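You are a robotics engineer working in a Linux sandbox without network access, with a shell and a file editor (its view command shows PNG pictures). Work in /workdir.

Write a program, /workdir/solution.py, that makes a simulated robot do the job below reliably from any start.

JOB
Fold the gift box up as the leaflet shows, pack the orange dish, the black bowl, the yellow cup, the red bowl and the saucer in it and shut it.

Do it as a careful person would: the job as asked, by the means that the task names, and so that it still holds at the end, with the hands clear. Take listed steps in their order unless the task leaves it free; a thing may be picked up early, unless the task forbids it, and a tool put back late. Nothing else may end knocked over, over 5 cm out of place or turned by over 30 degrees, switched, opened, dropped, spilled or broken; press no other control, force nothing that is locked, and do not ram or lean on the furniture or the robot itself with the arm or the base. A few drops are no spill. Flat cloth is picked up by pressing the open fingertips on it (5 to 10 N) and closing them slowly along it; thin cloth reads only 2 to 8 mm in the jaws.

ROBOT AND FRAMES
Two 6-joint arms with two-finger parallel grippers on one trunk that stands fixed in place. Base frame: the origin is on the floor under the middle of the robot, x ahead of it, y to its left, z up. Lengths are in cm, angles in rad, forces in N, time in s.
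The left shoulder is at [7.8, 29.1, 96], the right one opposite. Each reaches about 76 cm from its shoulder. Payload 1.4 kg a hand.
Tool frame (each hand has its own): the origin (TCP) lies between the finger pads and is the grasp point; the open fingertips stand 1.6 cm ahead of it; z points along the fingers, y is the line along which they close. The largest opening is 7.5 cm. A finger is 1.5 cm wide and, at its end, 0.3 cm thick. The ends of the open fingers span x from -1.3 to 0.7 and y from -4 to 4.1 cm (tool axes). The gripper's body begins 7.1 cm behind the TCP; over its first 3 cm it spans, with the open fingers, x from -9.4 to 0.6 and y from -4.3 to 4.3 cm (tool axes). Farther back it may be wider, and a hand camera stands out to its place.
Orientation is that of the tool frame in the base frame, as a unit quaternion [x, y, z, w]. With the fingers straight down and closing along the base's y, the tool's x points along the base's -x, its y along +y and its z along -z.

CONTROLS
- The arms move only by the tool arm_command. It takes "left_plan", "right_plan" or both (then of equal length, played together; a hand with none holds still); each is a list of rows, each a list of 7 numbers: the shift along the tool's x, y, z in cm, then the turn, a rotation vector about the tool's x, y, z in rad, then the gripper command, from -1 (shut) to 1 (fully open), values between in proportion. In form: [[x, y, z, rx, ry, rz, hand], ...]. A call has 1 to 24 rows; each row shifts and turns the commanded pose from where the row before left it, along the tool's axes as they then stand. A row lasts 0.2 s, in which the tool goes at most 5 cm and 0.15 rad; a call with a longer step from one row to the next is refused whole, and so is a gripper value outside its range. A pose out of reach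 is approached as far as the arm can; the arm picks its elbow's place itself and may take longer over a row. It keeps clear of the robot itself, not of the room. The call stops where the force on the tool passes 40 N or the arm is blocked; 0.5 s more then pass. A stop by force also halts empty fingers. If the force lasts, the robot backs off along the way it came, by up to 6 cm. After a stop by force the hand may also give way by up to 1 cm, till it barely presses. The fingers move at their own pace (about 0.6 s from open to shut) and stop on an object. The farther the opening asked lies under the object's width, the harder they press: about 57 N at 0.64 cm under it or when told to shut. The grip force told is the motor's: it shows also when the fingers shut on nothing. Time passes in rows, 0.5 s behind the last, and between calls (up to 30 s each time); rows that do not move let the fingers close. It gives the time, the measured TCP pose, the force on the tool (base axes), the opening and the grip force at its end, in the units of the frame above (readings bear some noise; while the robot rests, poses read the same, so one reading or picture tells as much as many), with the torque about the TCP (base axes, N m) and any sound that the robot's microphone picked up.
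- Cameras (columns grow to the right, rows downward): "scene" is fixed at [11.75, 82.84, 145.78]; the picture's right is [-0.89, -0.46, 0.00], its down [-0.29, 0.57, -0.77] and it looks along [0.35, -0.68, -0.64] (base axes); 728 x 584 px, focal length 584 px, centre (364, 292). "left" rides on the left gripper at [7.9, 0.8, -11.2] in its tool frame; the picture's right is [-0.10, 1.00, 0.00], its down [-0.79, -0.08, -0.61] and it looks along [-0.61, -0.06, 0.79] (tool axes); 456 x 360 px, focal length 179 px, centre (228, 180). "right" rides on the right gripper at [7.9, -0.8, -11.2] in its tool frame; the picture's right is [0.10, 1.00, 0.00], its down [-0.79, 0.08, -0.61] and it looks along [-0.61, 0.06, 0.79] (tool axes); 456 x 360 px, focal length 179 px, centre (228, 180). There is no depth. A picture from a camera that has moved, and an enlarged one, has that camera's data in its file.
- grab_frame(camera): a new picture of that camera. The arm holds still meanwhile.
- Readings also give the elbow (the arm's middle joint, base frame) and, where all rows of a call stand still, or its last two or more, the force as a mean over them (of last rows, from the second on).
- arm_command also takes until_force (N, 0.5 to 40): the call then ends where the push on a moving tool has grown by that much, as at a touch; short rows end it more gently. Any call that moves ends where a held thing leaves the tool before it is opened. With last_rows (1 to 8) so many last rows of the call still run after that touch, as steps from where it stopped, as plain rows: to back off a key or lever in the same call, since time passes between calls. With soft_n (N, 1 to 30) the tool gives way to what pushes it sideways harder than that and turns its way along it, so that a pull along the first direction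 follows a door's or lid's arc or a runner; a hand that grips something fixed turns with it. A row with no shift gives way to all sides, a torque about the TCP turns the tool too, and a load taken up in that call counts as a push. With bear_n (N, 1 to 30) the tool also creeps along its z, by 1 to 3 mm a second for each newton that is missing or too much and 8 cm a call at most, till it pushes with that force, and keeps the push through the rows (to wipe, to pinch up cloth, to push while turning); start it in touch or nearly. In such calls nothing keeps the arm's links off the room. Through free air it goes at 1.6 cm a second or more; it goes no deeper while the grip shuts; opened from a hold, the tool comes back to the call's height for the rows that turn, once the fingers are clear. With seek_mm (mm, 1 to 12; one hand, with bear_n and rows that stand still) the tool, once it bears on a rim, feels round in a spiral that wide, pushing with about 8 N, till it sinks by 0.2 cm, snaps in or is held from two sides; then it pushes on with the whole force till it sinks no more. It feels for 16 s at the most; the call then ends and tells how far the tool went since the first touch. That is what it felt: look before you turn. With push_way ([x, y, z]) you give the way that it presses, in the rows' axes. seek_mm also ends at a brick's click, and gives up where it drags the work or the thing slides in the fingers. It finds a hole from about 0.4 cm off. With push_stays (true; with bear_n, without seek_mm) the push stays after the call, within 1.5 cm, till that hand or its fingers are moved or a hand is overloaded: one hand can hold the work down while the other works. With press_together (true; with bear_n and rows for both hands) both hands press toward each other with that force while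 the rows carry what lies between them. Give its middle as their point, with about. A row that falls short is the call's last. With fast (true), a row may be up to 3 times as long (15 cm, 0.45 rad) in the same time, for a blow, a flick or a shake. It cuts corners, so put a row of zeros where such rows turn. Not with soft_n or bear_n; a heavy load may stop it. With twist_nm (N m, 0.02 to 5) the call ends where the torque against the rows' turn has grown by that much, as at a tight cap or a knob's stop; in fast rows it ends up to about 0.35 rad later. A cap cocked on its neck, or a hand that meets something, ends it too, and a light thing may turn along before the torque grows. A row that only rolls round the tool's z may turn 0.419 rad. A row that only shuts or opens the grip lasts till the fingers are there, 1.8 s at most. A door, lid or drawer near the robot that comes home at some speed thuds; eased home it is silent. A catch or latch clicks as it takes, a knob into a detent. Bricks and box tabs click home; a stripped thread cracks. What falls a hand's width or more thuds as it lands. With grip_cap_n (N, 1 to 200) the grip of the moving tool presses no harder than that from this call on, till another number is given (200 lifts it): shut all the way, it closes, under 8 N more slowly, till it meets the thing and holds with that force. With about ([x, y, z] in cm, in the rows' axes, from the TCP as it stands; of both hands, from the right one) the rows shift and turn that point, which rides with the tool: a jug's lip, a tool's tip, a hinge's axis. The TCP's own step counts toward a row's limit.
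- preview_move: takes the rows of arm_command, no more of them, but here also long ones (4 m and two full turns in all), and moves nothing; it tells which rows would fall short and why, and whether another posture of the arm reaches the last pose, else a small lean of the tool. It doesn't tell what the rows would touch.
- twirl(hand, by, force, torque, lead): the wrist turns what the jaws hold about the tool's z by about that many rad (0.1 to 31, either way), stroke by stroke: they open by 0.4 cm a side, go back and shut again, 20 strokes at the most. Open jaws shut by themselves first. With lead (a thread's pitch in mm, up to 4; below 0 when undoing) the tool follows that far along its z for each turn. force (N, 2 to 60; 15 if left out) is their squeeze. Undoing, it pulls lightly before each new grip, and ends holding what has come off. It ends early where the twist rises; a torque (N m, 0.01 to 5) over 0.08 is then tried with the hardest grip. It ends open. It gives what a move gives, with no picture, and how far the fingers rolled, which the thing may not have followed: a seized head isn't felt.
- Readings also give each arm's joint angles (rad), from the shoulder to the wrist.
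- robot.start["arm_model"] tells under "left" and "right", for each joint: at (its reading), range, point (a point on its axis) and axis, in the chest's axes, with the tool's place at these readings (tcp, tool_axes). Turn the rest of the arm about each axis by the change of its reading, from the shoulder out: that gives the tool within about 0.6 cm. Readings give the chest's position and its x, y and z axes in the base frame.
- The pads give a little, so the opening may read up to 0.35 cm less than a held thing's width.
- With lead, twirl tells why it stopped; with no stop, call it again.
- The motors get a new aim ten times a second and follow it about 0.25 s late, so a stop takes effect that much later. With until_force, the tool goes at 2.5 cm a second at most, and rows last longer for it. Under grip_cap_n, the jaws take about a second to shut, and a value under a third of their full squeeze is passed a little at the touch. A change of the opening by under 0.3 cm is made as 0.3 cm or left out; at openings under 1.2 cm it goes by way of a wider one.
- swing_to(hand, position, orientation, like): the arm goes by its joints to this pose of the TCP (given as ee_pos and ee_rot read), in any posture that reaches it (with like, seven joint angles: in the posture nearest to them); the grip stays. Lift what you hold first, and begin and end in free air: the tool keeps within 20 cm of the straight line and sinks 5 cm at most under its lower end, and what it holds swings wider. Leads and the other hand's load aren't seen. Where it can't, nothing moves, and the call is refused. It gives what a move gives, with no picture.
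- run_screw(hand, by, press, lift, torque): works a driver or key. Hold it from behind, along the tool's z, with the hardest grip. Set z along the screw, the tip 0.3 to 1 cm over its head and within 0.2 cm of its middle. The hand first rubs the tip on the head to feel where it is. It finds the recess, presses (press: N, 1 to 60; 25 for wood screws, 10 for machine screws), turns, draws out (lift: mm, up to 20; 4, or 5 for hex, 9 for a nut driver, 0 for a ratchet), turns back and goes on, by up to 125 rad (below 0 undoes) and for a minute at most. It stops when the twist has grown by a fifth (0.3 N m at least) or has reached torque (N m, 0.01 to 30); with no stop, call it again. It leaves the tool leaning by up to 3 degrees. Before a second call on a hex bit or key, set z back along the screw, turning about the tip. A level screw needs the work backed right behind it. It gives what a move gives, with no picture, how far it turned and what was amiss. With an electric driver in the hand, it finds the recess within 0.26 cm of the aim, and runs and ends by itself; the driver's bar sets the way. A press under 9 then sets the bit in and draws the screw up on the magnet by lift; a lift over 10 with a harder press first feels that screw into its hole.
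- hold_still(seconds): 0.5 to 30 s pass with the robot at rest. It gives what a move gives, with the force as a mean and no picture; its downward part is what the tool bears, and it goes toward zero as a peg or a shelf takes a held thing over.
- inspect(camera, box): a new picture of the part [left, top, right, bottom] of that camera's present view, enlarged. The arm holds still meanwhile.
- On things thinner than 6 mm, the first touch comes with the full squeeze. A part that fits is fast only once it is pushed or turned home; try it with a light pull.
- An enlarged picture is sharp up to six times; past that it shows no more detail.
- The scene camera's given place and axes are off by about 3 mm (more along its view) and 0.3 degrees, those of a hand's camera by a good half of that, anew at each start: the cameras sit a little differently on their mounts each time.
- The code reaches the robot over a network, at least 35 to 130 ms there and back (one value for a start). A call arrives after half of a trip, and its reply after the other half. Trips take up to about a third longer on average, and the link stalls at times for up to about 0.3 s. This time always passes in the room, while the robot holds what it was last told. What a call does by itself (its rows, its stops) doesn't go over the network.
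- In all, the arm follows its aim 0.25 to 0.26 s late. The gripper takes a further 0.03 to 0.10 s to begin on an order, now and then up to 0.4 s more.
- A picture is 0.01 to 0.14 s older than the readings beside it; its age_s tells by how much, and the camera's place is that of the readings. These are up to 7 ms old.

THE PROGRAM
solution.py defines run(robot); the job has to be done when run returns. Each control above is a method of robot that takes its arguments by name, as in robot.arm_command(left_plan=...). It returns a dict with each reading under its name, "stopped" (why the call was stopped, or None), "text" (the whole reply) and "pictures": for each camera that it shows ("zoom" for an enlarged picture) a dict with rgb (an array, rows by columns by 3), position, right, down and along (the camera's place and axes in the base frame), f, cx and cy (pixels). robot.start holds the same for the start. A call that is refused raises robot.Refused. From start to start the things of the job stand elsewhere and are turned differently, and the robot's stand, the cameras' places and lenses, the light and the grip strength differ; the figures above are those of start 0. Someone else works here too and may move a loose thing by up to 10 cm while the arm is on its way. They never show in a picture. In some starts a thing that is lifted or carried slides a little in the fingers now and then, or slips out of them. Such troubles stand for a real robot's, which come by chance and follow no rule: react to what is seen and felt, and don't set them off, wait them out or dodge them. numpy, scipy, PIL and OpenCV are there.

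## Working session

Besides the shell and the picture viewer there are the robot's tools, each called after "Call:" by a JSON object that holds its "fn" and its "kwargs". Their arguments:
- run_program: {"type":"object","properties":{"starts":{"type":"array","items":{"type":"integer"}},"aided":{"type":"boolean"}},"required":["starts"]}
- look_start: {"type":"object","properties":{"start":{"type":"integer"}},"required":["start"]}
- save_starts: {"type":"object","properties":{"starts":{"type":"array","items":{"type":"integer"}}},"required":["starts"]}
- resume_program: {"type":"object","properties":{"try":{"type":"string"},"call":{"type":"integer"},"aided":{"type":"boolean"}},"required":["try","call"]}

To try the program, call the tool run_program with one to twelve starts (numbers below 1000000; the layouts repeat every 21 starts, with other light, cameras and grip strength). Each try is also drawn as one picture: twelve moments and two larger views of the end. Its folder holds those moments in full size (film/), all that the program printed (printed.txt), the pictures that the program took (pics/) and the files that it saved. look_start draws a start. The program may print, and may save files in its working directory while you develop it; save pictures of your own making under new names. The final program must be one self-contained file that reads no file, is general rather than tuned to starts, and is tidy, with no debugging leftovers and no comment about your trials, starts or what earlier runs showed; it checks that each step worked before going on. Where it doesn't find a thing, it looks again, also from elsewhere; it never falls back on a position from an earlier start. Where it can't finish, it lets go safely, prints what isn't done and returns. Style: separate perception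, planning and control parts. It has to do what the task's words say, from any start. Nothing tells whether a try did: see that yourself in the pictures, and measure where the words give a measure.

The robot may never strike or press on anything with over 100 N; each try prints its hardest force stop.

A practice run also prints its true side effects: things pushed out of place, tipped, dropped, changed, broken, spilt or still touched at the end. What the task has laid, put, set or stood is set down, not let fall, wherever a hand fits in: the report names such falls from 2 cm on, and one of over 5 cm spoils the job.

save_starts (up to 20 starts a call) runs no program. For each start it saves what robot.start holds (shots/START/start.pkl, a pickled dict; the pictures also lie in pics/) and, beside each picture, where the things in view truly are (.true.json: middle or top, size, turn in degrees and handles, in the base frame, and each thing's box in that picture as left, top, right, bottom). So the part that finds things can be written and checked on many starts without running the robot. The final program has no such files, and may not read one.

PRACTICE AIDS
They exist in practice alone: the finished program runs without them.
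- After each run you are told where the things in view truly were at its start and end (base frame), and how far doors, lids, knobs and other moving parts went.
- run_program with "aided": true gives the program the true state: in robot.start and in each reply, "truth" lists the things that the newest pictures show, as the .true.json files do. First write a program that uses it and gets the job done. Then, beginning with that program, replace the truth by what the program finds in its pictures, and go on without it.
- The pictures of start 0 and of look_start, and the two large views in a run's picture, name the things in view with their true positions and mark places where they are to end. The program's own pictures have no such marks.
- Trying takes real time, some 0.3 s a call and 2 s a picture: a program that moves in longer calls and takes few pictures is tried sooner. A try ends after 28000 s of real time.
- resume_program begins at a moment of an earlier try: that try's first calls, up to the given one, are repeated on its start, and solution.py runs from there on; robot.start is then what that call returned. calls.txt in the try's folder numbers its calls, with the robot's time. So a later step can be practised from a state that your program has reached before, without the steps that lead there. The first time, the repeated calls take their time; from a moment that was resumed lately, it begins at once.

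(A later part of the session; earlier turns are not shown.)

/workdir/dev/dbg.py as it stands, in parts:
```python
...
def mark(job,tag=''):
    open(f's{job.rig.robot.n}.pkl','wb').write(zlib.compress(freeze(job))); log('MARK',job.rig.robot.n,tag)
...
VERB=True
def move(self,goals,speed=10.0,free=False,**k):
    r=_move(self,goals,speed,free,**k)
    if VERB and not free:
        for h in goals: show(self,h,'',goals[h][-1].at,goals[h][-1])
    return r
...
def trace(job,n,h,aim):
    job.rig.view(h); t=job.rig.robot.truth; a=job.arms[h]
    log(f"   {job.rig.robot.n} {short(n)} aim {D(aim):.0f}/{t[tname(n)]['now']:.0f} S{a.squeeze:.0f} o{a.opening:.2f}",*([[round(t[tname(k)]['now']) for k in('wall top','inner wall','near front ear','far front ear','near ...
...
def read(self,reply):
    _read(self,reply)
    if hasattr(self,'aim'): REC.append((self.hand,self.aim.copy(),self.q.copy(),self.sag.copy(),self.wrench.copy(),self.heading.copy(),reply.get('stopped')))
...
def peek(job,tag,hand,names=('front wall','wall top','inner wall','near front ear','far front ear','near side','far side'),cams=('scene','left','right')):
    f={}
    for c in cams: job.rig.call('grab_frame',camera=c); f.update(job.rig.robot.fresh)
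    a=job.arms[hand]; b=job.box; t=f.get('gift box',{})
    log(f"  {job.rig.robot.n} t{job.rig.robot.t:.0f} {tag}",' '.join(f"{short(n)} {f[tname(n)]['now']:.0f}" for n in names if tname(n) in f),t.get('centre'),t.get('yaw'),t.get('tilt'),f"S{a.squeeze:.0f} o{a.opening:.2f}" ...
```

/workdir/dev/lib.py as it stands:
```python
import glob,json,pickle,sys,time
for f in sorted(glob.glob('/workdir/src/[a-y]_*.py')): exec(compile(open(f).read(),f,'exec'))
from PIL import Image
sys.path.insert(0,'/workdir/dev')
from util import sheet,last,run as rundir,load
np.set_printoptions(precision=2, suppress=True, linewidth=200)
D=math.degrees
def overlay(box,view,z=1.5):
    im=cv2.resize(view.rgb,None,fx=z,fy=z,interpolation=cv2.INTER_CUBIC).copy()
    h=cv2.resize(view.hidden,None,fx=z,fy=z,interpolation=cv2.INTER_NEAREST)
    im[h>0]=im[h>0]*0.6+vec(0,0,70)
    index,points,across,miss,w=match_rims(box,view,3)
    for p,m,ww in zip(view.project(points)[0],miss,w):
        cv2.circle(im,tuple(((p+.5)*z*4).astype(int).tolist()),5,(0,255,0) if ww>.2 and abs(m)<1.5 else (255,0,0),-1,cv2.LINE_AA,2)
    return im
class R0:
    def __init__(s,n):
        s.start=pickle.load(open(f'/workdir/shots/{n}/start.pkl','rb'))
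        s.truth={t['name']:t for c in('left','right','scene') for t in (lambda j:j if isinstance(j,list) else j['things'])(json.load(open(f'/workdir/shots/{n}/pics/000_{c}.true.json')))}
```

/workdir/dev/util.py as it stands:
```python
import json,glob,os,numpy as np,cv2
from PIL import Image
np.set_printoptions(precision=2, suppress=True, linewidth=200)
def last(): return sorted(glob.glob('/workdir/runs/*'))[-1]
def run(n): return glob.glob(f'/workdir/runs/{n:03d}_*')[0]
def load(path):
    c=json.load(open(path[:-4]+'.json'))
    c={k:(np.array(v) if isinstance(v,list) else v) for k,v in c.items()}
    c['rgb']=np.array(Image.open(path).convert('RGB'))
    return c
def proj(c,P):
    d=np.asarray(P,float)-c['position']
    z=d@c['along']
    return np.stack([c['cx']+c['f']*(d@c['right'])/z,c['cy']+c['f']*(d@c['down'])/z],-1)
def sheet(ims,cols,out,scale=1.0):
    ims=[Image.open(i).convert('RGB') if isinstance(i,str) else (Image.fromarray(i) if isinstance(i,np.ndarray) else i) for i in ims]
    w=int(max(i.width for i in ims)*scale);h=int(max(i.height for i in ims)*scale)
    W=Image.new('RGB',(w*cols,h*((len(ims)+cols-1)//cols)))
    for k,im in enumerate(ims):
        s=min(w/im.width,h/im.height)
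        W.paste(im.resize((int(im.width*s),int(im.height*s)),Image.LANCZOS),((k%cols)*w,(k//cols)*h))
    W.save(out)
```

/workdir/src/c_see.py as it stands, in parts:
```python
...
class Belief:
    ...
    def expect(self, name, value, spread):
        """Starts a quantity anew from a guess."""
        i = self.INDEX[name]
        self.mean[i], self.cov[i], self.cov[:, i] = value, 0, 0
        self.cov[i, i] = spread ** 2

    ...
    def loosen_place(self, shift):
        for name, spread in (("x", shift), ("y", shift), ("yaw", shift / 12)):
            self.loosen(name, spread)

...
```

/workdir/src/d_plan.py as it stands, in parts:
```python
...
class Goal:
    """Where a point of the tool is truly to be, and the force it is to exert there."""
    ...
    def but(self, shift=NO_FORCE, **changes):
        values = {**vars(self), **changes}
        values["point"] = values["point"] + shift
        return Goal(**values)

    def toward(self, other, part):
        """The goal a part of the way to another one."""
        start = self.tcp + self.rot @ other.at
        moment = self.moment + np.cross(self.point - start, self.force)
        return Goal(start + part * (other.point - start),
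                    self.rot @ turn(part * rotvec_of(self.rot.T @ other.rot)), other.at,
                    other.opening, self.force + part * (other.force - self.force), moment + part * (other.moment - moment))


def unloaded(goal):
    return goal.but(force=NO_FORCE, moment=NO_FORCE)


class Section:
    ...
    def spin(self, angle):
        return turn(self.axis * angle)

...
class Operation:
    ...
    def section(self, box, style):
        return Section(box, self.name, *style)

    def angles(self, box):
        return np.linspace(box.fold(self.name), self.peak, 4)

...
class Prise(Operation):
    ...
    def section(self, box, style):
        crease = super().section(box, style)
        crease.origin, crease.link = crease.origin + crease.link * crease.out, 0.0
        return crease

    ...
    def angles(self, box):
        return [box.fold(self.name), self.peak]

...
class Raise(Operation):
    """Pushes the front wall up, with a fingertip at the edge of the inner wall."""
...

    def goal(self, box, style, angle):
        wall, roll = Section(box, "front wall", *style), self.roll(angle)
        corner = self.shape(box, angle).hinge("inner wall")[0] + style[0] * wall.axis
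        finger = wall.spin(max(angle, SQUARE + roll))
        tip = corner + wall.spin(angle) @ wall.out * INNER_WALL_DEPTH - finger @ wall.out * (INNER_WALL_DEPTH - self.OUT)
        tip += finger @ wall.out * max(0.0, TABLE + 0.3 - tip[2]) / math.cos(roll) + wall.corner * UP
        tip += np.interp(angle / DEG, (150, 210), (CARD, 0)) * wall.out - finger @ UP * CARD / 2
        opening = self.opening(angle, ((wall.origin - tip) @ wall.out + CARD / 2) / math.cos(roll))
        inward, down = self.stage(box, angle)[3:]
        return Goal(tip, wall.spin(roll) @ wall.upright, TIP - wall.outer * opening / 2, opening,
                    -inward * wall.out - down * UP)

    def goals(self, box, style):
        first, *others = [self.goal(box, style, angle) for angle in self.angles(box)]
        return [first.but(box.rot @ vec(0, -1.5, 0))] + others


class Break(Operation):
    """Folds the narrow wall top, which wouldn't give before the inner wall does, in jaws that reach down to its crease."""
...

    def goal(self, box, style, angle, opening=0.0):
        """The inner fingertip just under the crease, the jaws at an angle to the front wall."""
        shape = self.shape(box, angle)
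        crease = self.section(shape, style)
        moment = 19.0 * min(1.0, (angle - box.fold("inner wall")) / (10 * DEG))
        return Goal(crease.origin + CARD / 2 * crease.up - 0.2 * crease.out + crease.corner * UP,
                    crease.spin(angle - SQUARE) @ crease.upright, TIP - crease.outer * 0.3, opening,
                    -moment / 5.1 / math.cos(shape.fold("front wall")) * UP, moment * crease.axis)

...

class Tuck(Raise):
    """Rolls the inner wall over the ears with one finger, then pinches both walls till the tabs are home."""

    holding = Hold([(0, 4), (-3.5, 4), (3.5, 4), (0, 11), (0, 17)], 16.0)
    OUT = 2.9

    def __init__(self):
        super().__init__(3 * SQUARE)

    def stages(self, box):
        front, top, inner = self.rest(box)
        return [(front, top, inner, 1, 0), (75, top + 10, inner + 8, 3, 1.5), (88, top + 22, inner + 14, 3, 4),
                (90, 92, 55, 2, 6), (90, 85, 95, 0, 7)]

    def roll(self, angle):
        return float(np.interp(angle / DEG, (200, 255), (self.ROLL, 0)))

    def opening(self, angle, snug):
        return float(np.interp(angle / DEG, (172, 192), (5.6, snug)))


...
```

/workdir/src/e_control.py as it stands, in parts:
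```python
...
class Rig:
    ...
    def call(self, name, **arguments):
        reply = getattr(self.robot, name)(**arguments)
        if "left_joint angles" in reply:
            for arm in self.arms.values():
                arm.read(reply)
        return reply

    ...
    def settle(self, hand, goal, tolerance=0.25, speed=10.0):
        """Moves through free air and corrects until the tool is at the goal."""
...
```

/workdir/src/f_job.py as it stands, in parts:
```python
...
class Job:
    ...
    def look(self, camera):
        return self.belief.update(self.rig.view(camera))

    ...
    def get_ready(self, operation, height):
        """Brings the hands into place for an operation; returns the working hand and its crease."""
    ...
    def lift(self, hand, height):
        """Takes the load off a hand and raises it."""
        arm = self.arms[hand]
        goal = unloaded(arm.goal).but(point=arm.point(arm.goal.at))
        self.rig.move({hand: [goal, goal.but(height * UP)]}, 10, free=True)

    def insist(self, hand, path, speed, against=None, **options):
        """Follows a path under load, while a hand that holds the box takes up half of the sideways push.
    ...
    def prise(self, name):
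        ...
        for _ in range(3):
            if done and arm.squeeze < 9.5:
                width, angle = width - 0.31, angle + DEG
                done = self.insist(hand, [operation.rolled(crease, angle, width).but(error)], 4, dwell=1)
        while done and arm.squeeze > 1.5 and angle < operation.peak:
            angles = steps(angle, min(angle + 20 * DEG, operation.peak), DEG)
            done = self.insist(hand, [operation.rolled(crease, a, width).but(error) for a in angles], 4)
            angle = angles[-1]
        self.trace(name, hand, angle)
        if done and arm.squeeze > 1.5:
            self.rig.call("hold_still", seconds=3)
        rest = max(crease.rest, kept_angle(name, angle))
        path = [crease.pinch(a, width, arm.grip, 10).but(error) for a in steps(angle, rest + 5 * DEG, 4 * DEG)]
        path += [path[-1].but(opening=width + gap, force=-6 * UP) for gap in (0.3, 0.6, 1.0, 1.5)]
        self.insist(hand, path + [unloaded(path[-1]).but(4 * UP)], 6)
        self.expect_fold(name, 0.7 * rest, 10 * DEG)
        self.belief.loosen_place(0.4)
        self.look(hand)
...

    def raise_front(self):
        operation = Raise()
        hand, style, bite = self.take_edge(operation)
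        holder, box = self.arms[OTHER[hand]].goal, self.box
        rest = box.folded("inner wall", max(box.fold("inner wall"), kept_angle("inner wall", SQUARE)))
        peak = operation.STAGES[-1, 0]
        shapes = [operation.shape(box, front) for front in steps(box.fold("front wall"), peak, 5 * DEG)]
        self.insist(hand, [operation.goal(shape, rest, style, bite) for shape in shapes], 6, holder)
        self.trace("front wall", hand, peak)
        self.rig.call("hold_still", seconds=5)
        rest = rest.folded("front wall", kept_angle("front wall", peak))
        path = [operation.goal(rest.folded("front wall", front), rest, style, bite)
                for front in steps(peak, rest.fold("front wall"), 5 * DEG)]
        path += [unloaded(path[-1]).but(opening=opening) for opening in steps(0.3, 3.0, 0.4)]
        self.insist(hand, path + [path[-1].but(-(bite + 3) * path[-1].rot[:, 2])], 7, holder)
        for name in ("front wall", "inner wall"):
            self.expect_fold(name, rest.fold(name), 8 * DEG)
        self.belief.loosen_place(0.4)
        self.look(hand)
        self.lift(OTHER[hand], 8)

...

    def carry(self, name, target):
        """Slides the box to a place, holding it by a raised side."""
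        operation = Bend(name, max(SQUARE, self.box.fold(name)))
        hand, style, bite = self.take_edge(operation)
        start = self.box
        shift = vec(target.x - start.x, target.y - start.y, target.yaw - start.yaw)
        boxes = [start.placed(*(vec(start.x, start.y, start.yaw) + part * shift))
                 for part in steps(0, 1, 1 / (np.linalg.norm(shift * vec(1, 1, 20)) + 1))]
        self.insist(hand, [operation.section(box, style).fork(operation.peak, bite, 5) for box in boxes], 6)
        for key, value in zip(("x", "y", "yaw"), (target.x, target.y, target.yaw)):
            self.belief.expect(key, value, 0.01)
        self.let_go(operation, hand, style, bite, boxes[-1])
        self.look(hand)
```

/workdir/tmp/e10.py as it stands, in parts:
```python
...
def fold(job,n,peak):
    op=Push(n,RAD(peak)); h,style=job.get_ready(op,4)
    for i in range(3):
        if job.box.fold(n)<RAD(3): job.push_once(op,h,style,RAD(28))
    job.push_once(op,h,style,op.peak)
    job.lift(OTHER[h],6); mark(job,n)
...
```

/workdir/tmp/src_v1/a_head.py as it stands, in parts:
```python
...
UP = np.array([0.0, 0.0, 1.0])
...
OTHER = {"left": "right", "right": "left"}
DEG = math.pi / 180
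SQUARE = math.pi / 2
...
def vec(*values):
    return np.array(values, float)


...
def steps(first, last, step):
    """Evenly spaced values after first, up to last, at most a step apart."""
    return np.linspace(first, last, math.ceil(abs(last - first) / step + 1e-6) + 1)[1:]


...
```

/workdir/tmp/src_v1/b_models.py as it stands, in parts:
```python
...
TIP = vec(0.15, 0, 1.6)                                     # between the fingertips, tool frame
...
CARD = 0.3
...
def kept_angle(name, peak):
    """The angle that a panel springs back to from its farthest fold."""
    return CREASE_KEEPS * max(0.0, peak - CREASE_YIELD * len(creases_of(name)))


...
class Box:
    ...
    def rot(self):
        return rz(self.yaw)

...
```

```bash
cd /workdir && cat dev/dbg.py dev/mk.sh dev/v.sh; cat tmp/e19.py
```

```text
import pickle, traceback, base64, time, json, zlib
np.set_printoptions(precision=2, suppress=True, linewidth=200)
LOG=open('log.txt','w')
def log(*a): print(*a,file=LOG,flush=True)
D=math.degrees; RAD=math.radians
def overlay(box,view):
    z=2 if view.rgb.shape[1]<500 else 1.25
    im=cv2.resize(view.rgb,None,fx=z,fy=z,interpolation=cv2.INTER_CUBIC).copy()
    index,points,across,miss,w=match_rims(box,view,3)
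    for p,m,ww in zip(view.project(points)[0],miss,w):
        cv2.circle(im,tuple(((p+.5)*z*4).astype(int).tolist()),5,(0,255,0) if ww>.2 and abs(m)<1.5*(1 if z==2 else 2) else (255,0,0),-1,cv2.LINE_AA,2)
    return im
class Spy:
    def __init__(s,robot,n): s.r=robot; s.n=n; s.start=robot.start; s.Refused=robot.Refused; s.truth={}; s.fresh={}; s.t=0; s.upd(robot.start)
    def upd(s,r):
        if r.get('truth'):
            s.fresh={t['name']:t for t in r['truth']}; s.truth.update(s.fresh)
        s.t=r.get('t',s.t)
    def __getattr__(s,name):
        def f(**k):
            s.n+=1
            r=getattr(s.r,name)(**k); s.upd(r)
            if 'left_wrist_force' in r: s.last=r
            if r.get('stopped'): log(s.n,'STOP',r['stopped'][:75])
            for l in r['text'].split('\n'):
                if any(w in l for w in('sound','click','hear','short','thud')): log(s.n,'TXT',l.replace('out of reach, approached as far as the arm can','SHORT')[:130]) if name!='preview_move' else 0
            return r
        return f
def tname(n): return 'gift box '+n.replace('near','left').replace('far','right').replace('wing','lid wing').replace('flap','lid flap')
def short(n): return ''.join(w[0] for w in n.split()) if ' ' in n else n
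def report(rig,tag='',views=()):
    s=rig.robot; b=rig.box; t=s.fresh.get('gift box')
    a=' '.join(f"{short(n)} {D(b.angles[n]):.0f}"+(f"±{D(rig.belief.spread(n)):.0f}" if rig.belief.spread(n)>.035 else '')+(f"/{s.fresh[tname(n)]['now']:.0f}" if tname(n) in s.fresh else '') for n in NAMES[1:] if abs(b.angles[n])>.04 or abs(s.fresh.get(tname(n),{}).get('now',0))>2)
    log(f"{s.n} t{s.t:.0f} {tag} sh{rig.belief.last_fit.share:.2f}/{rig.belief.last_fit.matched}/{rig.belief.last_fit.surprise:.0f} box {b.x:.1f},{b.y:.1f},{D(b.yaw):.0f}"+(f"/{t['centre'][0]},{t['centre'][1]},{t['yaw']:.0f}"+(f" tilt{t['tilt']}" if t['tilt'] else '') if t else ''),a)
    for i,v in enumerate(views):
        cv2.imwrite(f'o{s.n:04d}_{i}.jpg',overlay(b,v)[...,::-1],[1,88])
def show(rig,hand,tag='',at=None,goal=None):
    a=rig.arms[hand]; b=rig.box; goal=goal or a.goal; at=goal.at if at is None else at
    log(f"{rig.robot.n} {tag} {hand[0]} at",b.local(a.point(at)).round(1),'goal',b.local(goal.tcp+goal.rot@at).round(1),'drot',np.degrees(b.rot.T@rotvec_of(a.pose()[1]@goal.rot.T)).round(),'F',(b.rot.T@a.load(at)).round(),'o',a.opening,a.squeeze)
def freeze(job):
    r=job.rig.robot; job.rig.robot=None; pic=job.rig.scene_picture; job.rig.scene_picture={**pic,'rgb':np.zeros_like(pic['rgb'])}
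    try: return pickle.dumps((r.n,r.truth,job))
    finally: job.rig.robot=r; job.rig.scene_picture=pic
import sys, types
_m=sys.modules.setdefault('sol',types.ModuleType('sol'))
for _k,_v in list(globals().items()):
    if isinstance(_v,type) and _v.__module__==Job.__module__: setattr(_m,_k,_v)
for _k,_v in vars(_m).items():
    if isinstance(_v,type): _v.__module__='sol'
def mark(job,tag=''):
    open(f's{job.rig.robot.n}.pkl','wb').write(zlib.compress(freeze(job))); log('MARK',job.rig.robot.n,tag)
class FakeRoom:
    def __init__(s,edge): s.edge=edge
    def table_margin(s,p): return p[...,0]-s.edge
    def obstacles(s): return np.array([[s.edge+42,y,z] for y in range(-20,21,2) for z in range(74,100,2)],float)
FakeRoom.__module__='sol'; _m.FakeRoom=FakeRoom
def tfold(rig,n): return RAD(rig.robot.truth[tname(n)]['now'])
CHEAT=False
_update=Belief.update
def update(self,view,*a,**k):
    rig=JOB.rig; before=(self.mean.copy(),self.cov.copy()); ok=_update(self,view,*a,**k)
    pickle.dump((before,{k:v for k,v in vars(view).items() if k!='log'},rig.robot.fresh,self.mean),open(f'v{rig.robot.n:04d}.pkl','wb'))
    report(rig,'look' if ok else 'NOFIT',[view])
    if CHEAT:
        b=self.box; t=rig.robot.fresh.get('gift box'); bad=[n for n in NAMES[1:] if tname(n) in rig.robot.fresh and abs(wrap(tfold(rig,n)-b.angles[n]))>.07 and n!='wall top']
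        if bad or not ok or (t and math.hypot(t['centre'][0]-b.x,t['centre'][1]-b.y)>1.0):
            self.mean,self.cov=before; from_truth(rig)
            for n in NAMES[1:]:
                if tname(n) in rig.robot.fresh: self.expect(n,tfold(rig,n),.01)
            ok=_update(self,view); log('   CHEAT',bad,ok)
    return ok
Belief.update=update
_choose=Planner.choose
def choose(self,op,box):
    t=time.time(); w=_choose(self,op,box)
    log(' choose',type(op).__name__,op.name,w and (w.hand,[round(float(x),2) for x in w.style if np.ndim(x)==0],w.holder and (np.round(w.holder.style[0],1),np.degrees(w.holder.style[1]).round(),round(D(w.holder.style[2])))),f'{time.time()-t:.1f}s'); return w
Planner.choose=choose
_move=Rig.move
VERB=True
def move(self,goals,speed=10.0,free=False,**k):
    r=_move(self,goals,speed,free,**k)
    if VERB and not free:
        for h in goals: show(self,h,'',goals[h][-1].at,goals[h][-1])
    return r
Rig.move=move
def run(robot):
    global JOB
    try:
        if STATE:
            n,truth,JOB=pickle.loads(zlib.decompress(base64.b64decode(STATE))); JOB.rig.robot=Spy(robot,n); JOB.rig.robot.truth=truth
        else: JOB=start(Rig(Spy(robot,0)))
        main(JOB)
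    except Exception: log(traceback.format_exc()[-700:])
    pickle.dump(REC,open('rec.pkl','wb'))
def from_truth(rig):
    t=rig.robot.truth['gift box']
    for n,v,s in(('x',t['centre'][0],.3),('y',t['centre'][1],.3),('yaw',RAD(t['yaw']),.015)): rig.belief.expect(n,v,s)

def trace(job,n,h,aim):
    job.rig.view(h); t=job.rig.robot.truth; a=job.arms[h]
    log(f"   {job.rig.robot.n} {short(n)} aim {D(aim):.0f}/{t[tname(n)]['now']:.0f} S{a.squeeze:.0f} o{a.opening:.2f}",*([[round(t[tname(k)]['now']) for k in('wall top','inner wall','near front ear','far front ear','near side','far side')],t['gift box']['centre'],t['gift box']['tilt'],job.box.local(a.point(a.goal.at)).round(1),job.box.local(a.goal.point).round(1),(job.box.rot.T@a.load()).round()] if n=='front wall' else []))
Job.trace=trace

def first_looks(job):
    for k,v,s in(('x',43,9),('y',-5,10),('yaw',0,.35)): job.belief.expect(k,v,s)
    for c in('scene','left','right'): _update(job.belief,job.rig.view(c,job.rig.robot.start['pictures'][c]))
    report(job.rig,'first')

REC=[]
_read=Arm.read
def read(self,reply):
    _read(self,reply)
    if hasattr(self,'aim'): REC.append((self.hand,self.aim.copy(),self.q.copy(),self.sag.copy(),self.wrench.copy(),self.heading.copy(),reply.get('stopped')))
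Arm.read=read

def peek(job,tag,hand,names=('front wall','wall top','inner wall','near front ear','far front ear','near side','far side'),cams=('scene','left','right')):
    f={}
    for c in cams: job.rig.call('grab_frame',camera=c); f.update(job.rig.robot.fresh)
    a=job.arms[hand]; b=job.box; t=f.get('gift box',{})
    log(f"  {job.rig.robot.n} t{job.rig.robot.t:.0f} {tag}",' '.join(f"{short(n)} {f[tname(n)]['now']:.0f}" for n in names if tname(n) in f),t.get('centre'),t.get('yaw'),t.get('tilt'),f"S{a.squeeze:.0f} o{a.opening:.2f}",b.local(a.point(a.goal.at)).round(1),b.local(a.goal.point).round(1),(b.rot.T@a.load(a.goal.at)).round())
#!/bin/bash
# usage: mk.sh body.py [run call]
cd /workdir
cat src/[a-y]_*.py dev/dbg.py > solution.py
if [ -n "$2" ]; then echo "STATE='$(base64 -w0 runs/$(printf %03d $2)_*$4/s$3.pkl)'" >> solution.py; else echo "STATE=None" >> solution.py; fi
cat $1 >> solution.py
python3 -m py_compile solution.py
#!/bin/bash
# usage: v.sh [cols] [from to | list]   (R=run number)
cd /workdir; if [ -n "$R" ]; then d=$(ls -d runs/$(printf %03d $R)_*); else d=$(ls -d runs/* | sort -V | tail -1); fi
cut -c1-230 $d/log.txt | tail -${N:-70}
python3 - $d ${1:-3} $2 <<'P'
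import sys; sys.path.insert(0,'/workdir/dev')
from util import *
f=sorted(glob.glob(sys.argv[1]+'/o*.jpg')); num=lambda x:int(os.path.basename(x)[1:5])
if len(sys.argv)>3:
    a=sys.argv[3]
    f=[x for x in f if (int(a.split('-')[0])<=num(x)<=int(a.split('-')[1]) if '-' in a else num(x) in map(int,a.split(',')))]
ims=[]
for x in f[-24:]:
    im=np.array(Image.open(x).convert('RGB')); cv2.putText(im,os.path.basename(x)[1:-4],(5,40),0,1.3,(255,255,0),3); ims.append(im)
cols=int(sys.argv[2])
if ims: sheet(ims,cols,'/workdir/tmp/a.png',min(1.0,1500/cols/max(i.shape[1] for i in ims)))
P
CHEAT=True; VERB=False
MY=19.0
class Deep(Operation):
    holding=Raise.holding; touched=Raise.touched
    def __init__(s): super().__init__('inner wall',RAD(120))
    def support(s,box,style): return [box.point((0,-8,0))]
    def shape(s,box,phi):
        front=np.interp(phi,(box.fold('inner wall'),s.peak),(box.fold('front wall'),RAD(15)))
        return box.copy(**{'front wall':front,'wall top':max(0,phi-box.fold('inner wall')),'inner wall':box.fold('inner wall')})
    def shapes(s,box): return [s.shape(box,a) for a in s.angles(box)]
    def goal(s,box,style,phi,opening=0.0,rest=None):
        shape=s.shape(box,phi); c=s.section(shape,style)
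        w=max(opening,0.6)
        point=c.origin+0.15*c.up-0.1*c.out
        top=0 if opening else MY*np.clip((phi-(rest or box.fold('inner wall')))/RAD(10),0,1)
        foot=MY*(shape.fold('front wall')-box.fold('front wall'))/RAD(40)
        rot=c.spin(phi-SQUARE)@c.upright
        return Goal(point,rot,TIP-c.outer*w/2,opening,(foot-top)/5.1*c.up+(0 if opening else 2)*rot[:,2],top*c.axis)
    def goals(s,box,style):
        return [s.goal(box,style,a) for a in s.angles(box)]
def main(job):
    op=Deep()
    hand,style=job.get_ready(op,8)
    holder,box=job.arms[OTHER[hand]].goal,job.box
    a0=box.fold('inner wall')
    g=op.goal(box,style,a0,2.0); g=g.but(point=g.point+(g.rot@(g.at-op.goal(box,style,a0).at)))
    job.rig.settle(hand,g.but(-1.2*g.rot[:,2]),0.15,8)
    peek(job,'astride',hand,cams=(hand,))
    job.insist(hand,[g.but(-1.2*g.rot[:,2],opening=1.0),op.goal(box,style,a0,1.0)],4,grip_cap_n=200,dwell=1); peek(job,'deep',hand,cams=(hand,))
    job.insist(hand,[op.goal(box,style,a0)],4,dwell=3); peek(job,'shut',hand,cams=(hand,))
    a=a0
    for b in (60,80,100,120):
        job.insist(hand,[op.goal(box,style,x) for x in steps(a,RAD(b),4*DEG)],5,holder); a=RAD(b); peek(job,f'{b}',hand,cams=(hand,'scene'))
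    job.rig.call('hold_still',seconds=5); peek(job,'held',hand,cams=(hand,'scene'))
    rest=RAD(85)
    sh=box.copy(**{'wall top':rest-RAD(30),'inner wall':RAD(30)})
    op2=Deep(); 
    def back(part,opening=0.0):
        phi=a+(rest-a)*part; front=RAD(15)+(box.fold('front wall')-RAD(15))*part
        c=op.section(box.folded('front wall',front),style); rot=c.spin(phi-SQUARE)@c.upright
        return Goal(c.origin+0.15*c.up+0.2*c.out,rot,TIP,opening)
    path=[back(p) for p in steps(0,1,.1)]+[back(1,o) for o in steps(0.3,2.4,.4)]
    job.insist(hand,path+[path[-1].but(-7*path[-1].rot[:,2])],6,holder); peek(job,'free',hand)
    for n in ('front wall','wall top','inner wall'): job.belief.expect(n,tfold(job.rig,n),.03)
    job.look(hand); job.lift(OTHER[hand],8); mark(job,'creased')
```

```bash
cd /workdir && cat tmp/e20.py; cat dev/off.py; ls tmp; ls runs; cut -c1-220 runs/044_start10/log.txt; cat shots/10/pics/*scene*.true.json | head -c 3500
```

```text
CHEAT=True; VERB=False
def main(job):
    op=Tuck()
    hand, style = job.get_ready(op, 4)
    holder, box = job.arms[OTHER[hand]].goal, job.box
    job.rig.settle(hand, unloaded(op.goals(box, style)[0]), 0.4, 8)
    first, *_, last = op.angles(box)
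    job.insist(hand,[op.goal(box,style,first)],4,holder,dwell=1,grip_cap_n=200)
    cuts=[first]+[RAD(a) for a in (30,55,90,125,150,175,200,220,240,255,270)]
    for a,b in zip(cuts,cuts[1:]):
        path = [op.goal(box, style, angle) for angle in steps(a, b, 3 * DEG)]
        job.insist(hand, path, 5, holder)
        peek(job,f'{D(b):.0f}',hand,cams=('scene',hand))
    g=path[-1].but(opening=0.0)
    job.insist(hand, [g], 5, holder, dwell=5); peek(job,'pinch',hand)
    mark(job,'pinched')
    path = [unloaded(g).but(opening=opening) for opening in steps(0.6, 2.6, 0.4)]
    job.insist(hand, path + [path[-1].but(7 * UP)], 7, holder); peek(job,'free',hand)
    mark(job,'free')
exec(open('/workdir/dev/lib.py').read())
RAD=math.radians
class FakeRoom:
    def __init__(s,edge): s.edge=edge
    def table_margin(s,p): return p[...,0]-s.edge
    def obstacles(s): return np.array([[s.edge+42,y,z] for y in range(-20,21,2) for z in range(74,100,2)],float)
def st(b,**k):
    for n,v in k.items():
        for name in NAMES:
            if (''.join(w[0] for w in name.split()) if ' ' in name else name)==n: b=b.folded(name,RAD(v))
    return b
def sty(w): return w and (w.hand,[round(float(x),2) for x in w.style if np.ndim(x)==0],w.holder and (np.round(w.holder.style[0],1),np.degrees(w.holder.style[1]).round(),round(D(w.holder.style[2]))))
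def fmap(pl,op,b,places):
    best={h:np.full(len(places.rows),-9.) for h in HANDS}
    for w in pl.ways(op,b):
        m=pl.way_margin(w,places); ok=np.flatnonzero(m>np.maximum(0,best[w.hand]))
        if len(ok):
            sub=Places(places.rows[ok])
            for g in w.goals:
                for q in sub.postures(w.hand,g): m[ok]=np.minimum(m[ok],platform_margin(arm_balls(w.hand,q,g.opening)))
        best[w.hand]=np.maximum(best[w.hand],m)
    return best
XS=np.arange(32,55,3); YS=np.arange(12,-25,-4); YAWS=(-30,-15,0,15,30)
def showmaps(pl,ops):
    places=Places([(x,y,RAD(a)) for x in XS for a in YAWS for y in YS])
    maps=[]
    for op,b in ops:
        m=fmap(pl,op,b,places); maps.append((f'{type(op).__name__} {op.name} {D(op.peak):.0f}',m))
    return maps
def pr(tag,l,r=None):
    print(tag)
    ch=np.where(l>.3,np.where(r>.3,'B','L'),np.where(r>.3,'R',np.where(np.maximum(l,r)>0,'+','.'))) if r is not None else l
    for x,row in zip(XS,ch.reshape(len(XS),len(YAWS),-1)): print(x,' '.join(''.join(c) for c in row))
a.png
b.png
d1.py
d_plan_v2.py
e1.py
e10.py
e11.py
e12.py
e13.py
e14.py
e15.py
e16.py
e17.py
e18.py
e19.py
e2.py
e20.py
e3.py
e4.py
e5.py
e6.py
e7.py
e8.py
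e9.py
err.pkl
f_job_v2.py
g.py
geo.py
kin0.py
l0
l1
leaf0.png
leaf1.png
log.txt
m0.png
m1.png
m1.py
p.py
pinch.py
push_op.py
push_sec.py
rect.png
rect.py
src_v1
t.py
t2.py
t3.py
t4.py
t5.py
003_start0
004_start1
005_start4
006_start4
007_start4
008_start2
009_start4
010_start4
011_start4
012_start4
013_start4
014_start4
015_start33
016_start15
017_start15
018_start15
019_start15
020_start9
021_start9
022_start16
023_start16
024_start16
025_start16
026_start16
027_start10
028_start10
029_start1
029_start10
029_start16
029_start2
030_start10
030_start2
031_start10
032_start10
032_start2
033_start10
033_start16
033_start2
033_start23
034_start16
034_start2
034_start23
035_start23
036_start10
036_start2
037_start10
038_start10
039_start10
040_start10
041_start10
042_start10
043_start10
044_start10
 choose Tuck inner wall ('right', [0.0, 1.0, 0.0], (array([0, 4]), array([-16., -16.,   0.]), 180)) 1.3s
123 t292 look sh0.96/174/2 box 40.9,-12.9,19/40.9,-13.0,19 iw 16 ns 79/77 nfe 86/86 nbe 89±10/87 fs 84/85 ffe 87/86 fbe -12/-12
128 t300 look sh0.97/216/7 box 40.8,-12.9,19/40.9,-13.0,19 iw 16/16 ns 78/77 nfe 86 nbe 83±3/87 fs 84/85 ffe 87/86 fbe -12/-12
  133 t304 30 fw -0 wt 6 iw 26 nfe 86 ffe 86 ns 77 fs 85 [40.9, -12.9, 74.1] 19.0 0 S42 o0.00 [ -0.5 -18.4   1.3] [ -0.  -18.    0.7] [ 1.  5. -1.]
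  136 t307 55 fw 8 wt 14 iw 45 nfe 86 ffe 86 ns 77 fs 85 [40.9, -12.9, 74.1] 19.0 0 S41 o0.00 [ -0.5 -16.2   4. ] [ -0.  -16.4   3.4] [ 1.  4. -0.]
  139 t310 90 fw 42 wt 12 iw 52 nfe 86 ffe 86 ns 77 fs 85 [40.9, -12.9, 74.1] 19.0 0 S0 o0.95 [ -0.5 -12.    7.3] [  0.  -12.6   7.2] [1. 2. 1.]
  142 t313 125 fw 84 wt 8 iw 42 nfe 88 ffe 89 ns 77 fs 85 [40.9, -12.9, 74.1] 19.0 0 S0 o4.51 [-0.4 -6.5  8.3] [-0.  -7.6  8. ] [ 0.  1. -1.]
  145 t316 150 fw 91 wt 12 iw 52 nfe 92 ffe 91 ns 77 fs 85 [40.9, -12.9, 74.1] 19.0 0 S0 o5.12 [-0.4 -5.   7.3] [-0.  -6.7  7.2] [-0.  1. -3.]
  148 t319 175 fw 90 wt 12 iw 71 nfe 91 ffe 90 ns 78 fs 85 [40.9, -12.9, 74.1] 19.0 0 S2 o4.39 [-0.4 -4.7  6.2] [-0.  -6.   6.1] [ 0.  1. -5.]
  151 t321 200 fw 91 wt 7 iw 88 nfe 91 ffe 93 ns 78 fs 85 [40.9, -12.9, 74.1] 19.0 0 S6 o3.38 [-0.4 -5.4  5.6] [-0.  -5.8  4.8] [ 1.  2. -7.]
  154 t324 220 fw 90 wt 7 iw 100 nfe 90 ffe 90 ns 80 fs 85 [40.9, -12.9, 74.1] 19.0 0 S12 o3.08 [-0.4 -5.7  4.9] [-0.  -6.1  3.8] [  1.   2. -11.]
  157 t326 240 fw 90 wt 9 iw 114 nfe 90 ffe 90 ns 82 fs 85 [40.9, -12.9, 74.1] 19.0 0 S23 o2.47 [-0.5 -6.3  4.3] [-0.  -6.7  3.2] [  1.   1. -11.]
  160 t328 255 fw 90 wt 14 iw 120 nfe 90 ffe 90 ns 84 fs 85 [40.9, -12.9, 74.1] 19.0 0 S37 o2.06 [-0.5 -6.7  4. ] [-0.  -7.2  3. ] [ 1. -1. -9.]
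  163 t331 270 fw 90 wt 24 iw 126 nfe 90 ffe 90 ns 86 fs 86 [40.9, -12.9, 74.1] 19.0 0 S30 o1.39 [-0.5 -7.5  4. ] [-0.  -7.8  2.9] [  1.  -0. -12.]
  167 t333 pinch fw 90 wt 36 iw 126 nfe 90 ffe 90 ns 87 fs 87 [40.9, -12.9, 74.1] 19.0 0 S56 o1.09 [-0.5 -7.7  4. ] [-0.  -7.8  2.9] [  1.  -0. -12.]
MARK 167 pinched
  171 t337 free fw 52 wt 15 iw 74 nfe 86 ffe 86 ns 79 fs 87 [40.9, -12.9, 74.1] 19.0 0 S0 o2.57 [-0.2 -7.8  9.5] [-0.  -7.8  9.9] [0. 0. 3.]
MARK 171 free
{"time_s": 0.0, "things": [{"name": "gift box", "centre": [40.1, -16.2, 74.1], "size": [16.3, 17.3, 0.3], "yaw": 5.0, "tilt": 0, "foot_top_z": [74.0, 74.3], "box": [338, 292, 439, 389]}, {"name": "orange dish", "centre": [41.8, -42.2, 74.9], "size": [5.0, 5.0, 1.9], "yaw": -41.0, "tilt": 0, "foot_top_z": [74.0, 75.9], "box": [497, 368, 521, 393]}, {"name": "gift box inside", "top": [40.1, -16.0, 74.3], "size": [13.6, 13.6], "yaw": 5.0}, {"name": "black bowl", "centre": [30.1, -39.9, 75.0], "size": [4.4, 4.4, 2.0], "yaw": -173.0, "tilt": 0, "foot_top_z": [74.0, 76.0], "box": [467, 418, 490, 440]}, {"name": "yellow cup", "centre": [54.6, -53.0, 75.1], "size": [4.0, 4.0, 2.2], "yaw": 9.0, "tilt": 0, "foot_top_z": [74.0, 76.2], "box": [566, 336, 588, 356]}, {"name": "red bowl", "centre": [59.4, 13.5, 75.0], "size": [4.8, 4.8, 2.0], "yaw": -95.0, "tilt": 0, "foot_top_z": [74.0, 76.0], "box": [293, 201, 314, 221]}, {"name": "saucer", "centre": [48.7, 35.3, 74.8], "size": [5.4, 5.4, 1.6], "yaw": -85.0, "tilt": 0, "foot_top_z": [74.0, 75.6], "box": [186, 204, 210, 226]}, {"name": "gift box lid flap", "centre": [37.4, 15.9, 74.1], "handles": [[37.3, 17.3, 74.1]], "moves": "turns", "axis": [1.0, 0.08, 0.0], "pivot": [37.6, 13.8, 74.1], "now": 0.0, "shut_open": [90.0, 0.0], "box": [231, 265, 272, 325]}, {"name": "gift box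 left front ear", "centre": [30.4, -28.3, 74.1], "handles": [[31.6, -30.5, 74.1]], "moves": "turns", "axis": [-1.0, -0.08, 0.0], "pivot": [30.1, -25.4, 74.1], "now": -0.0, "shut_open": [90.0, 0.0], "box": [408, 390, 442, 417]}, {"name": "gift box left lid wing", "centre": [28.6, 5.2, 74.1], "handles": [[27.0, 6.2, 74.1]], "moves": "turns", "axis": [-0.08, 1.0, 0.0], "pivot": [30.6, 5.0, 74.1], "now": 0.0, "shut_open": [90.0, 0.0], "box": [248, 328, 314, 362]}, {"name": "gift box lid", "centre": [38.3, 5.7, 74.1], "moves": "turns", "axis": [1.0, 0.08, 0.0], "pivot": [39.0, -2.5, 74.1], "now": 0.0, "shut_open": [90.0, 0.0], "box": [246, 264, 341, 352]}, {"name": "gift box inner wall", "centre": [41.5, -33.1, 74.1], "handles": [[41.7, -34.8, 74.1]], "moves": "turns", "axis": [-1.0, -0.08, 0.0], "pivot": [41.3, -30.6, 74.1], "now": -0.0, "shut_open": [90.0, 0.0], "box": [444, 327, 486, 403]}, {"name": "gift box right lid wing", "centre": [47.9, 6.8, 74.1], "handles": [[49.3, 8.1, 74.1]], "moves": "turns", "axis": [0.08, -1.0, 0.0], "pivot": [45.9, 6.3, 74.1], "now": 0.0, "shut_open": [90.0, 0.0], "box": [276, 251, 339, 286]}, {"name": "gift box wall top", "centre": [41.3, -30.3, 74.1], "moves": "turns", "axis": [-1.0, -0.08, 0.0], "pivot": [41.3, -29.9, 74.1], "now": -0.0, "shut_open": [90.0, 0.0], "box": [441, 326, 464, 397]}, {"name": "gift box front wall", "centre": [41.0, -27.4, 74.1], "moves": "turns", "axis": [-1.0, -0.08, 0.0], "pivot": [40.8, -24.8, 74.1], "now": -0.0, "shut_open": [90.0, 0.0], "box": [417, 317, 462, 398]}]}
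```

View /workdir/start0/pics/000_scene.png

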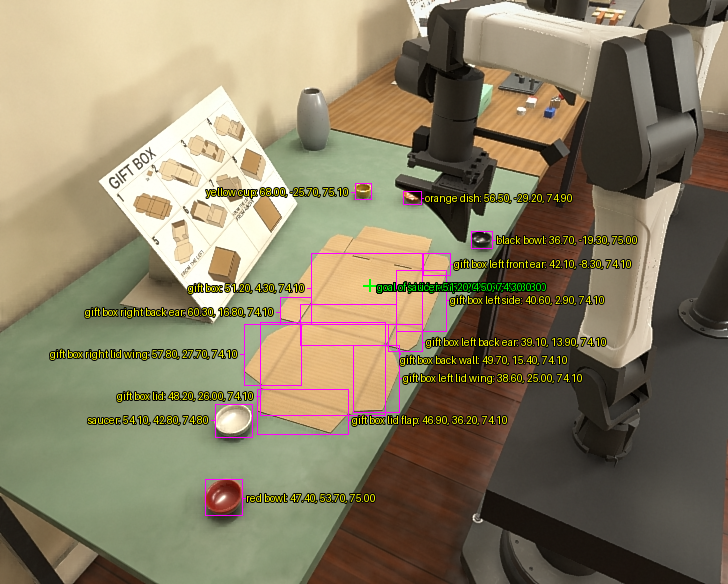

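```bash
cd /workdir && for r in 041 042 043; do echo == $r; cut -c1-200 runs/${r}_start10/log.txt; done; cat dev/lib.py
```

```text
== 041
(-1.9798006564420483, -1.6798006564420482, (-5, -8.2), 30, 210, 210, np.float64(0.3055497416015015))
(-2.1498051673517726, -1.6998051673517725, (-6.5, -8.2), 45, 150, 0, np.float64(0.34476457269642746))
(-2.2298790933047115, -1.7798790933047113, (-5, -8.2), 45, 150, 0, np.float64(0.34157738765238443))
184 t379 look sh0.82/82/3 box 40.9,-13.0,19/40.9,-13.0,19 fw 91/91 wt 58/58 iw 122/122 ns 78/88 nfe 86/90 nbe 87/87 fs 84/88 ffe 87/90 fbe -12
   CHEAT ['near side', 'far side'] True
  190 t383 above fw 91 wt 58 iw 122 nfe 90 ns 88 fs 88 [40.9, -13.0, 74.2] 19.0 0 S38 o0.00 [-5.1 -8.2  6.9] [-5.2 -8.1  6.8] [0. 0. 0.]
MARK 190 above
  194 t384 loose fw 90 wt 56 iw 121 nfe 90 ns 88 fs 88 [41.1, -13.0, 74.2] 19.0 0 S9 o0.97 [-0.5 -7.8  2.1] [-0.2 -7.8  2.3] [ 0.  0. -6.]
  198 t386 press 6 fw 90 wt 58 iw 120 nfe 90 ns 88 fs 88 [41.1, -13.0, 74.2] 19.0 0 S38 o0.00 [-6.1 -4.5  1.2] [-5.2 -8.1  6. ] [0. 3. 3.]
  202 t389 press 12 fw 90 wt 58 iw 120 nfe 90 ns 88 fs 88 [41.0, -13.0, 74.2] 19.0 0 S38 o0.00 [-5.9 -3.2  0.4] [-5.2 -8.1  6. ] [-1.  2. -3.]
  206 t393 press 18 fw 90 wt 58 iw 120 nfe 90 ns 88 fs 88 [41.0, -13.0, 74.2] 19.0 0 S38 o0.00 [-6.  -3.2  0.4] [-5.2 -8.1  6. ] [-1.  4. -8.]
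207 STOP stopped in row 14 (left hand): the arm was blocked; the commanded pose is n
  210 t397 press 24 fw 90 wt 59 iw 120 nfe 90 ns 88 fs 88 [41.0, -13.0, 74.2] 19.0 0 S38 o0.00 [-5.7 -3.5  0.3] [-5.7 -3.5  0.3] [-0.  1.  2.]
211 STOP stopped in row 12 (left hand): the arm was blocked; the commanded pose is n
  214 t400 press 30 fw 90 wt 59 iw 120 nfe 90 ns 88 fs 88 [41.0, -13.0, 74.2] 19.0 0 S38 o0.00 [-5.9 -4.   0.4] [-5.9 -4.   0.4] [-0.  1.  2.]
  218 t402 tight fw 90 wt 59 iw 120 nfe 90 ns 88 fs 88 [40.9, -13.0, 74.2] 19.0 0 S55 o0.82 [-0.7 -7.7  2.1] [-0.2 -7.8  2.3] [ 0.  0. -6.]
  222 t403 lifted fw 90 wt 59 iw 120 nfe 90 ns 88 fs 88 [40.9, -13.0, 74.2] 19.0 0 S55 o0.82 [-0.7 -7.7  2.1] [-0.2 -7.8  2.3] [ 0.  0. -6.]
  226 t406 free fw 86 wt 39 iw 93 nfe 89 ns 86 fs 87 [41.0, -13.8, 74.9] 19.0 5 S1 o2.64 [-0.9 -7.6  5.4] [-0.2 -7.8  5.3] [ 1. -0. -2.]
== 042
 choose PriseTop inner wall ('right', [0.0, 1.0, 0.0], None) 0.1s
24 t51 look sh0.98/161/4 box 41.8,-13.6,15/42.2,-13.6,16 ns 38/37
  29 t57 shut fw -0 wt 2 iw 1 [42.3, -14.0, 74.2] 16.0 0 S10 o5.93 [ -0.1 -13.5   0.1] [ -0.  -13.5   0.1] [  0.   4. -19.]
  31 t59 10 fw -0 wt 6 iw 6 [42.3, -14.0, 74.2] 16.0 0 S9 o5.90 [ -0.1 -13.5   0.2] [ -0.  -13.4   0.1] [  0.   4. -18.]
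  33 t61 17 fw -0 wt 10 iw 9 [42.3, -14.0, 74.1] 16.0 0 S6 o5.87 [ -0.1 -13.5   0.2] [ -0.  -13.4   0. ] [  0.   3. -16.]
  35 t64 24 fw -0 wt 14 iw 13 [42.3, -14.0, 74.1] 16.0 0 S4 o5.81 [ -0.1 -13.4   0.2] [ -0.  -13.4   0. ] [  0.   2. -17.]
  37 t66 31 fw -0 wt 21 iw 14 [42.3, -14.0, 74.1] 16.0 0 S2 o5.76 [ -0.1 -13.4   0.2] [ -0.  -13.4  -0. ] [  0.   2. -15.]
  39 t68 38 fw -0 wt 5 iw -1 [42.3, -14.0, 74.1] 16.0 0 S0 o5.68 [ -0.2 -13.3   0.3] [ -0.  -13.4  -0.1] [  0.  -0. -14.]
  41 t72 free fw -0 wt 5 iw -1 [42.2, -13.8, 74.2] 16.0 0 S0 o7.36 [ -0.3 -13.5   4. ] [ -0.  -13.4   4.1] [0. 0. 0.]
42 t72 look sh0.97/129/1 box 41.7,-13.7,16/42.2,-13.8,16 wt 2±3/5 ns 38/37
MARK 42 prised
== 043
 choose Deep inner wall None 0.1s
Traceback (most recent call last):
  File "solution.py", line 1817, in run
    main(JOB)
    ~~~~^^^^^
  File "solution.py", line 1869, in main
    hand,style=job.get_ready(op,8)
               ~~~~~~~~~~~~~^^^^^^
  File "solution.py", line 1544, in get_ready
    raise Failed(f"no way to reach the {operation.name}")
sol.Failed: no way to reach the inner wall

import glob,json,pickle,sys,time
for f in sorted(glob.glob('/workdir/src/[a-y]_*.py')): exec(compile(open(f).read(),f,'exec'))
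from PIL import Image
sys.path.insert(0,'/workdir/dev')
from util import sheet,last,run as rundir,load
np.set_printoptions(precision=2, suppress=True, linewidth=200)
D=math.degrees
def overlay(box,view,z=1.5):
    im=cv2.resize(view.rgb,None,fx=z,fy=z,interpolation=cv2.INTER_CUBIC).copy()
    h=cv2.resize(view.hidden,None,fx=z,fy=z,interpolation=cv2.INTER_NEAREST)
    im[h>0]=im[h>0]*0.6+vec(0,0,70)
    index,points,across,miss,w=match_rims(box,view,3)
    for p,m,ww in zip(view.project(points)[0],miss,w):
        cv2.circle(im,tuple(((p+.5)*z*4).astype(int).tolist()),5,(0,255,0) if ww>.2 and abs(m)<1.5 else (255,0,0),-1,cv2.LINE_AA,2)
    return im
class R0:
    def __init__(s,n):
        s.start=pickle.load(open(f'/workdir/shots/{n}/start.pkl','rb'))
        s.truth={t['name']:t for c in('left','right','scene') for t in (lambda j:j if isinstance(j,list) else j['things'])(json.load(open(f'/workdir/shots/{n}/pics/000_{c}.true.json')))}
```

```bash
cd /workdir && python3 - <<'P'
s=open('src/f_job.py').read()
a=s.index('    def raise_front(self):'); b=s.index('    def carry(self')
new='''    def expect_front(self, front, top, inner, spread):
        for name, angle in (("front wall", front), ("wall top", top), ("inner wall", inner)):
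            self.belief.expect(name, angle * DEG, spread * DEG)
        self.belief.loosen_place(0.4)

    def raise_front(self):
        operation = Raise()
        hand, style = self.get_ready(operation, 4)
        holder, box = self.arms[OTHER[hand]].goal, self.box
        self.rig.settle(hand, unloaded(operation.goals(box, style)[0]), 0.4, 8)
        first, *_, last = operation.angles(box)
        path = [operation.goal(box, style, angle) for angle in (first, *steps(first, last, 4 * DEG))]
        self.insist(hand, path, 6, holder, grip_cap_n=200)
        self.trace("raised", hand)
        self.rig.call("hold_still", seconds=4)
        path = [unloaded(operation.goal(box, style, angle)) for angle in steps(last, 70 * DEG, 6 * DEG)]
        self.insist(hand, path + [path[-1].backed(6)], 8, holder)
        self.expect_front(50, 5, 22, 6)
        self.look(hand)
        self.lift(OTHER[hand], 8)

    def break_top(self):
        operation = Break()
        hand, style = self.get_ready(operation, 8)
        box = self.box
        first = box.fold("inner wall")
        astride = operation.astride(box, style, first, 2.2)
        self.rig.move({hand: [astride.backed(6.5)]}, 8, free=True)
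        self.rig.settle(hand, astride.backed(1.5), 0.15, 8)
        self.trace("astride", hand)
        self.insist(hand, [astride.backed(1.5).but(opening=1.3), astride.but(opening=1.3)], 4, dwell=1, grip_cap_n=200)
        self.trace("deep", hand)
        self.insist(hand, [operation.goal(box, style, first)], 4, dwell=3)
        self.trace("shut", hand)
        for a, b in zip((first, 50 * DEG, 75 * DEG), (50 * DEG, 75 * DEG, operation.peak)):
            self.insist(hand, [operation.goal(box, style, angle) for angle in steps(a, b, 4 * DEG)], 5)
            self.trace("rolled", hand)
        self.rig.call("hold_still", seconds=5)
        rest = first + kept_angle("wall top", operation.peak - first)
        path = [unloaded(operation.goal(box, style, angle)) for angle in steps(operation.peak, rest, 5 * DEG)]
        path += [operation.astride(box, style, rest, opening) for opening in steps(0.6, 2.4, 0.45)]
        self.insist(hand, path + [path[-1].backed(7)], 7)
        self.trace("free", hand)
        self.expect_front(50, 45, 20, 8)
        self.look(hand)

    def tuck(self):
        operation = Tuck()
        hand, style = self.get_ready(operation, 5)
        holder, box = self.arms[OTHER[hand]].goal, self.box
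        self.rig.settle(hand, unloaded(operation.goals(box, style)[0]), 0.4, 8)
        first, *_, last = operation.angles(box)
        cuts = [first, *(vec(150, 180, 205, 235, 255) * DEG), last]
        for a, b in zip(cuts, cuts[1:]):
            path = [operation.goal(box, style, angle) for angle in steps(a, b, 4 * DEG)]
            self.insist(hand, path, 5, holder, grip_cap_n=200)
            self.trace(f"{b / DEG:.0f}", hand)
        self.insist(hand, [path[-1].but(opening=0.0)], 5, holder, dwell=5)
        self.trace("pinch", hand)
        mark(self, "pinched")
        path = [unloaded(path[-1]).but(opening=opening) for opening in steps(0.6, 2.6, 0.4)]
        self.insist(hand, path + [path[-1].but(7 * UP)], 7, holder)
        self.trace("free", hand)
        self.expect_front(90, 90, 90, 3)
        self.look(hand)
        self.lift(OTHER[hand], 8)

'''
s=s[:a]+new+s[b:]
s=s.replace("        self.trace(name, hand, angle)\n","")
open('src/f_job.py','w').write(s)
s=open('src/d_plan.py').read()
s=s.replace('''    def toward(self, other, part):''','''    def backed(self, distance):
        return self.but(-distance * self.rot[:, 2])

    def toward(self, other, part):''')
a=s.index('    def goal(self, box, style, angle, opening=0.0):'); b=s.index('class Tuck')
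s=s[:a]+'''    def goal(self, box, style, angle):
        """The inner fingertip just under the crease, the jaws at an angle to the front wall."""
        shape = self.shape(box, angle)
        crease = self.section(shape, style)
        moment = 19.0 * min(1.0, (angle - box.fold("inner wall")) / (10 * DEG))
        return Goal(crease.origin + CARD / 2 * crease.up - 0.2 * crease.out + crease.corner * UP,
                    crease.spin(angle - SQUARE) @ crease.upright, TIP - crease.outer * 0.3, 0.0,
                    -moment / 5.1 / math.cos(shape.fold("front wall")) * UP, moment * crease.axis)

    def astride(self, box, style, angle, opening):
        return unloaded(self.goal(box, style, angle)).but(opening=opening)

    def goals(self, box, style):
        first, *others = self.angles(box)
        return [self.astride(box, style, first, 2.2)] + [self.goal(box, style, angle) for angle in others]


'''+s[b:]
open('src/d_plan.py','w').write(s)
s=open('dev/dbg.py').read()
a=s.index('def trace(job'); b=s.index('def first_looks')
s=s[:a]+"def trace(job,tag,hand): peek(job,tag,hand,cams=('scene',hand))\nJob.trace=trace\n\n"+s[b:]
open('dev/dbg.py','w').write(s)
P
cat > tmp/e21.py <<'P'
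CHEAT=True; VERB=False
def main(job):
    job.raise_front(); mark(job,'raised')
    job.break_top(); mark(job,'broken')
    job.tuck(); mark(job,'tucked')
P
dev/mk.sh tmp/e21.py 38 120
```

```text
(no output)
```

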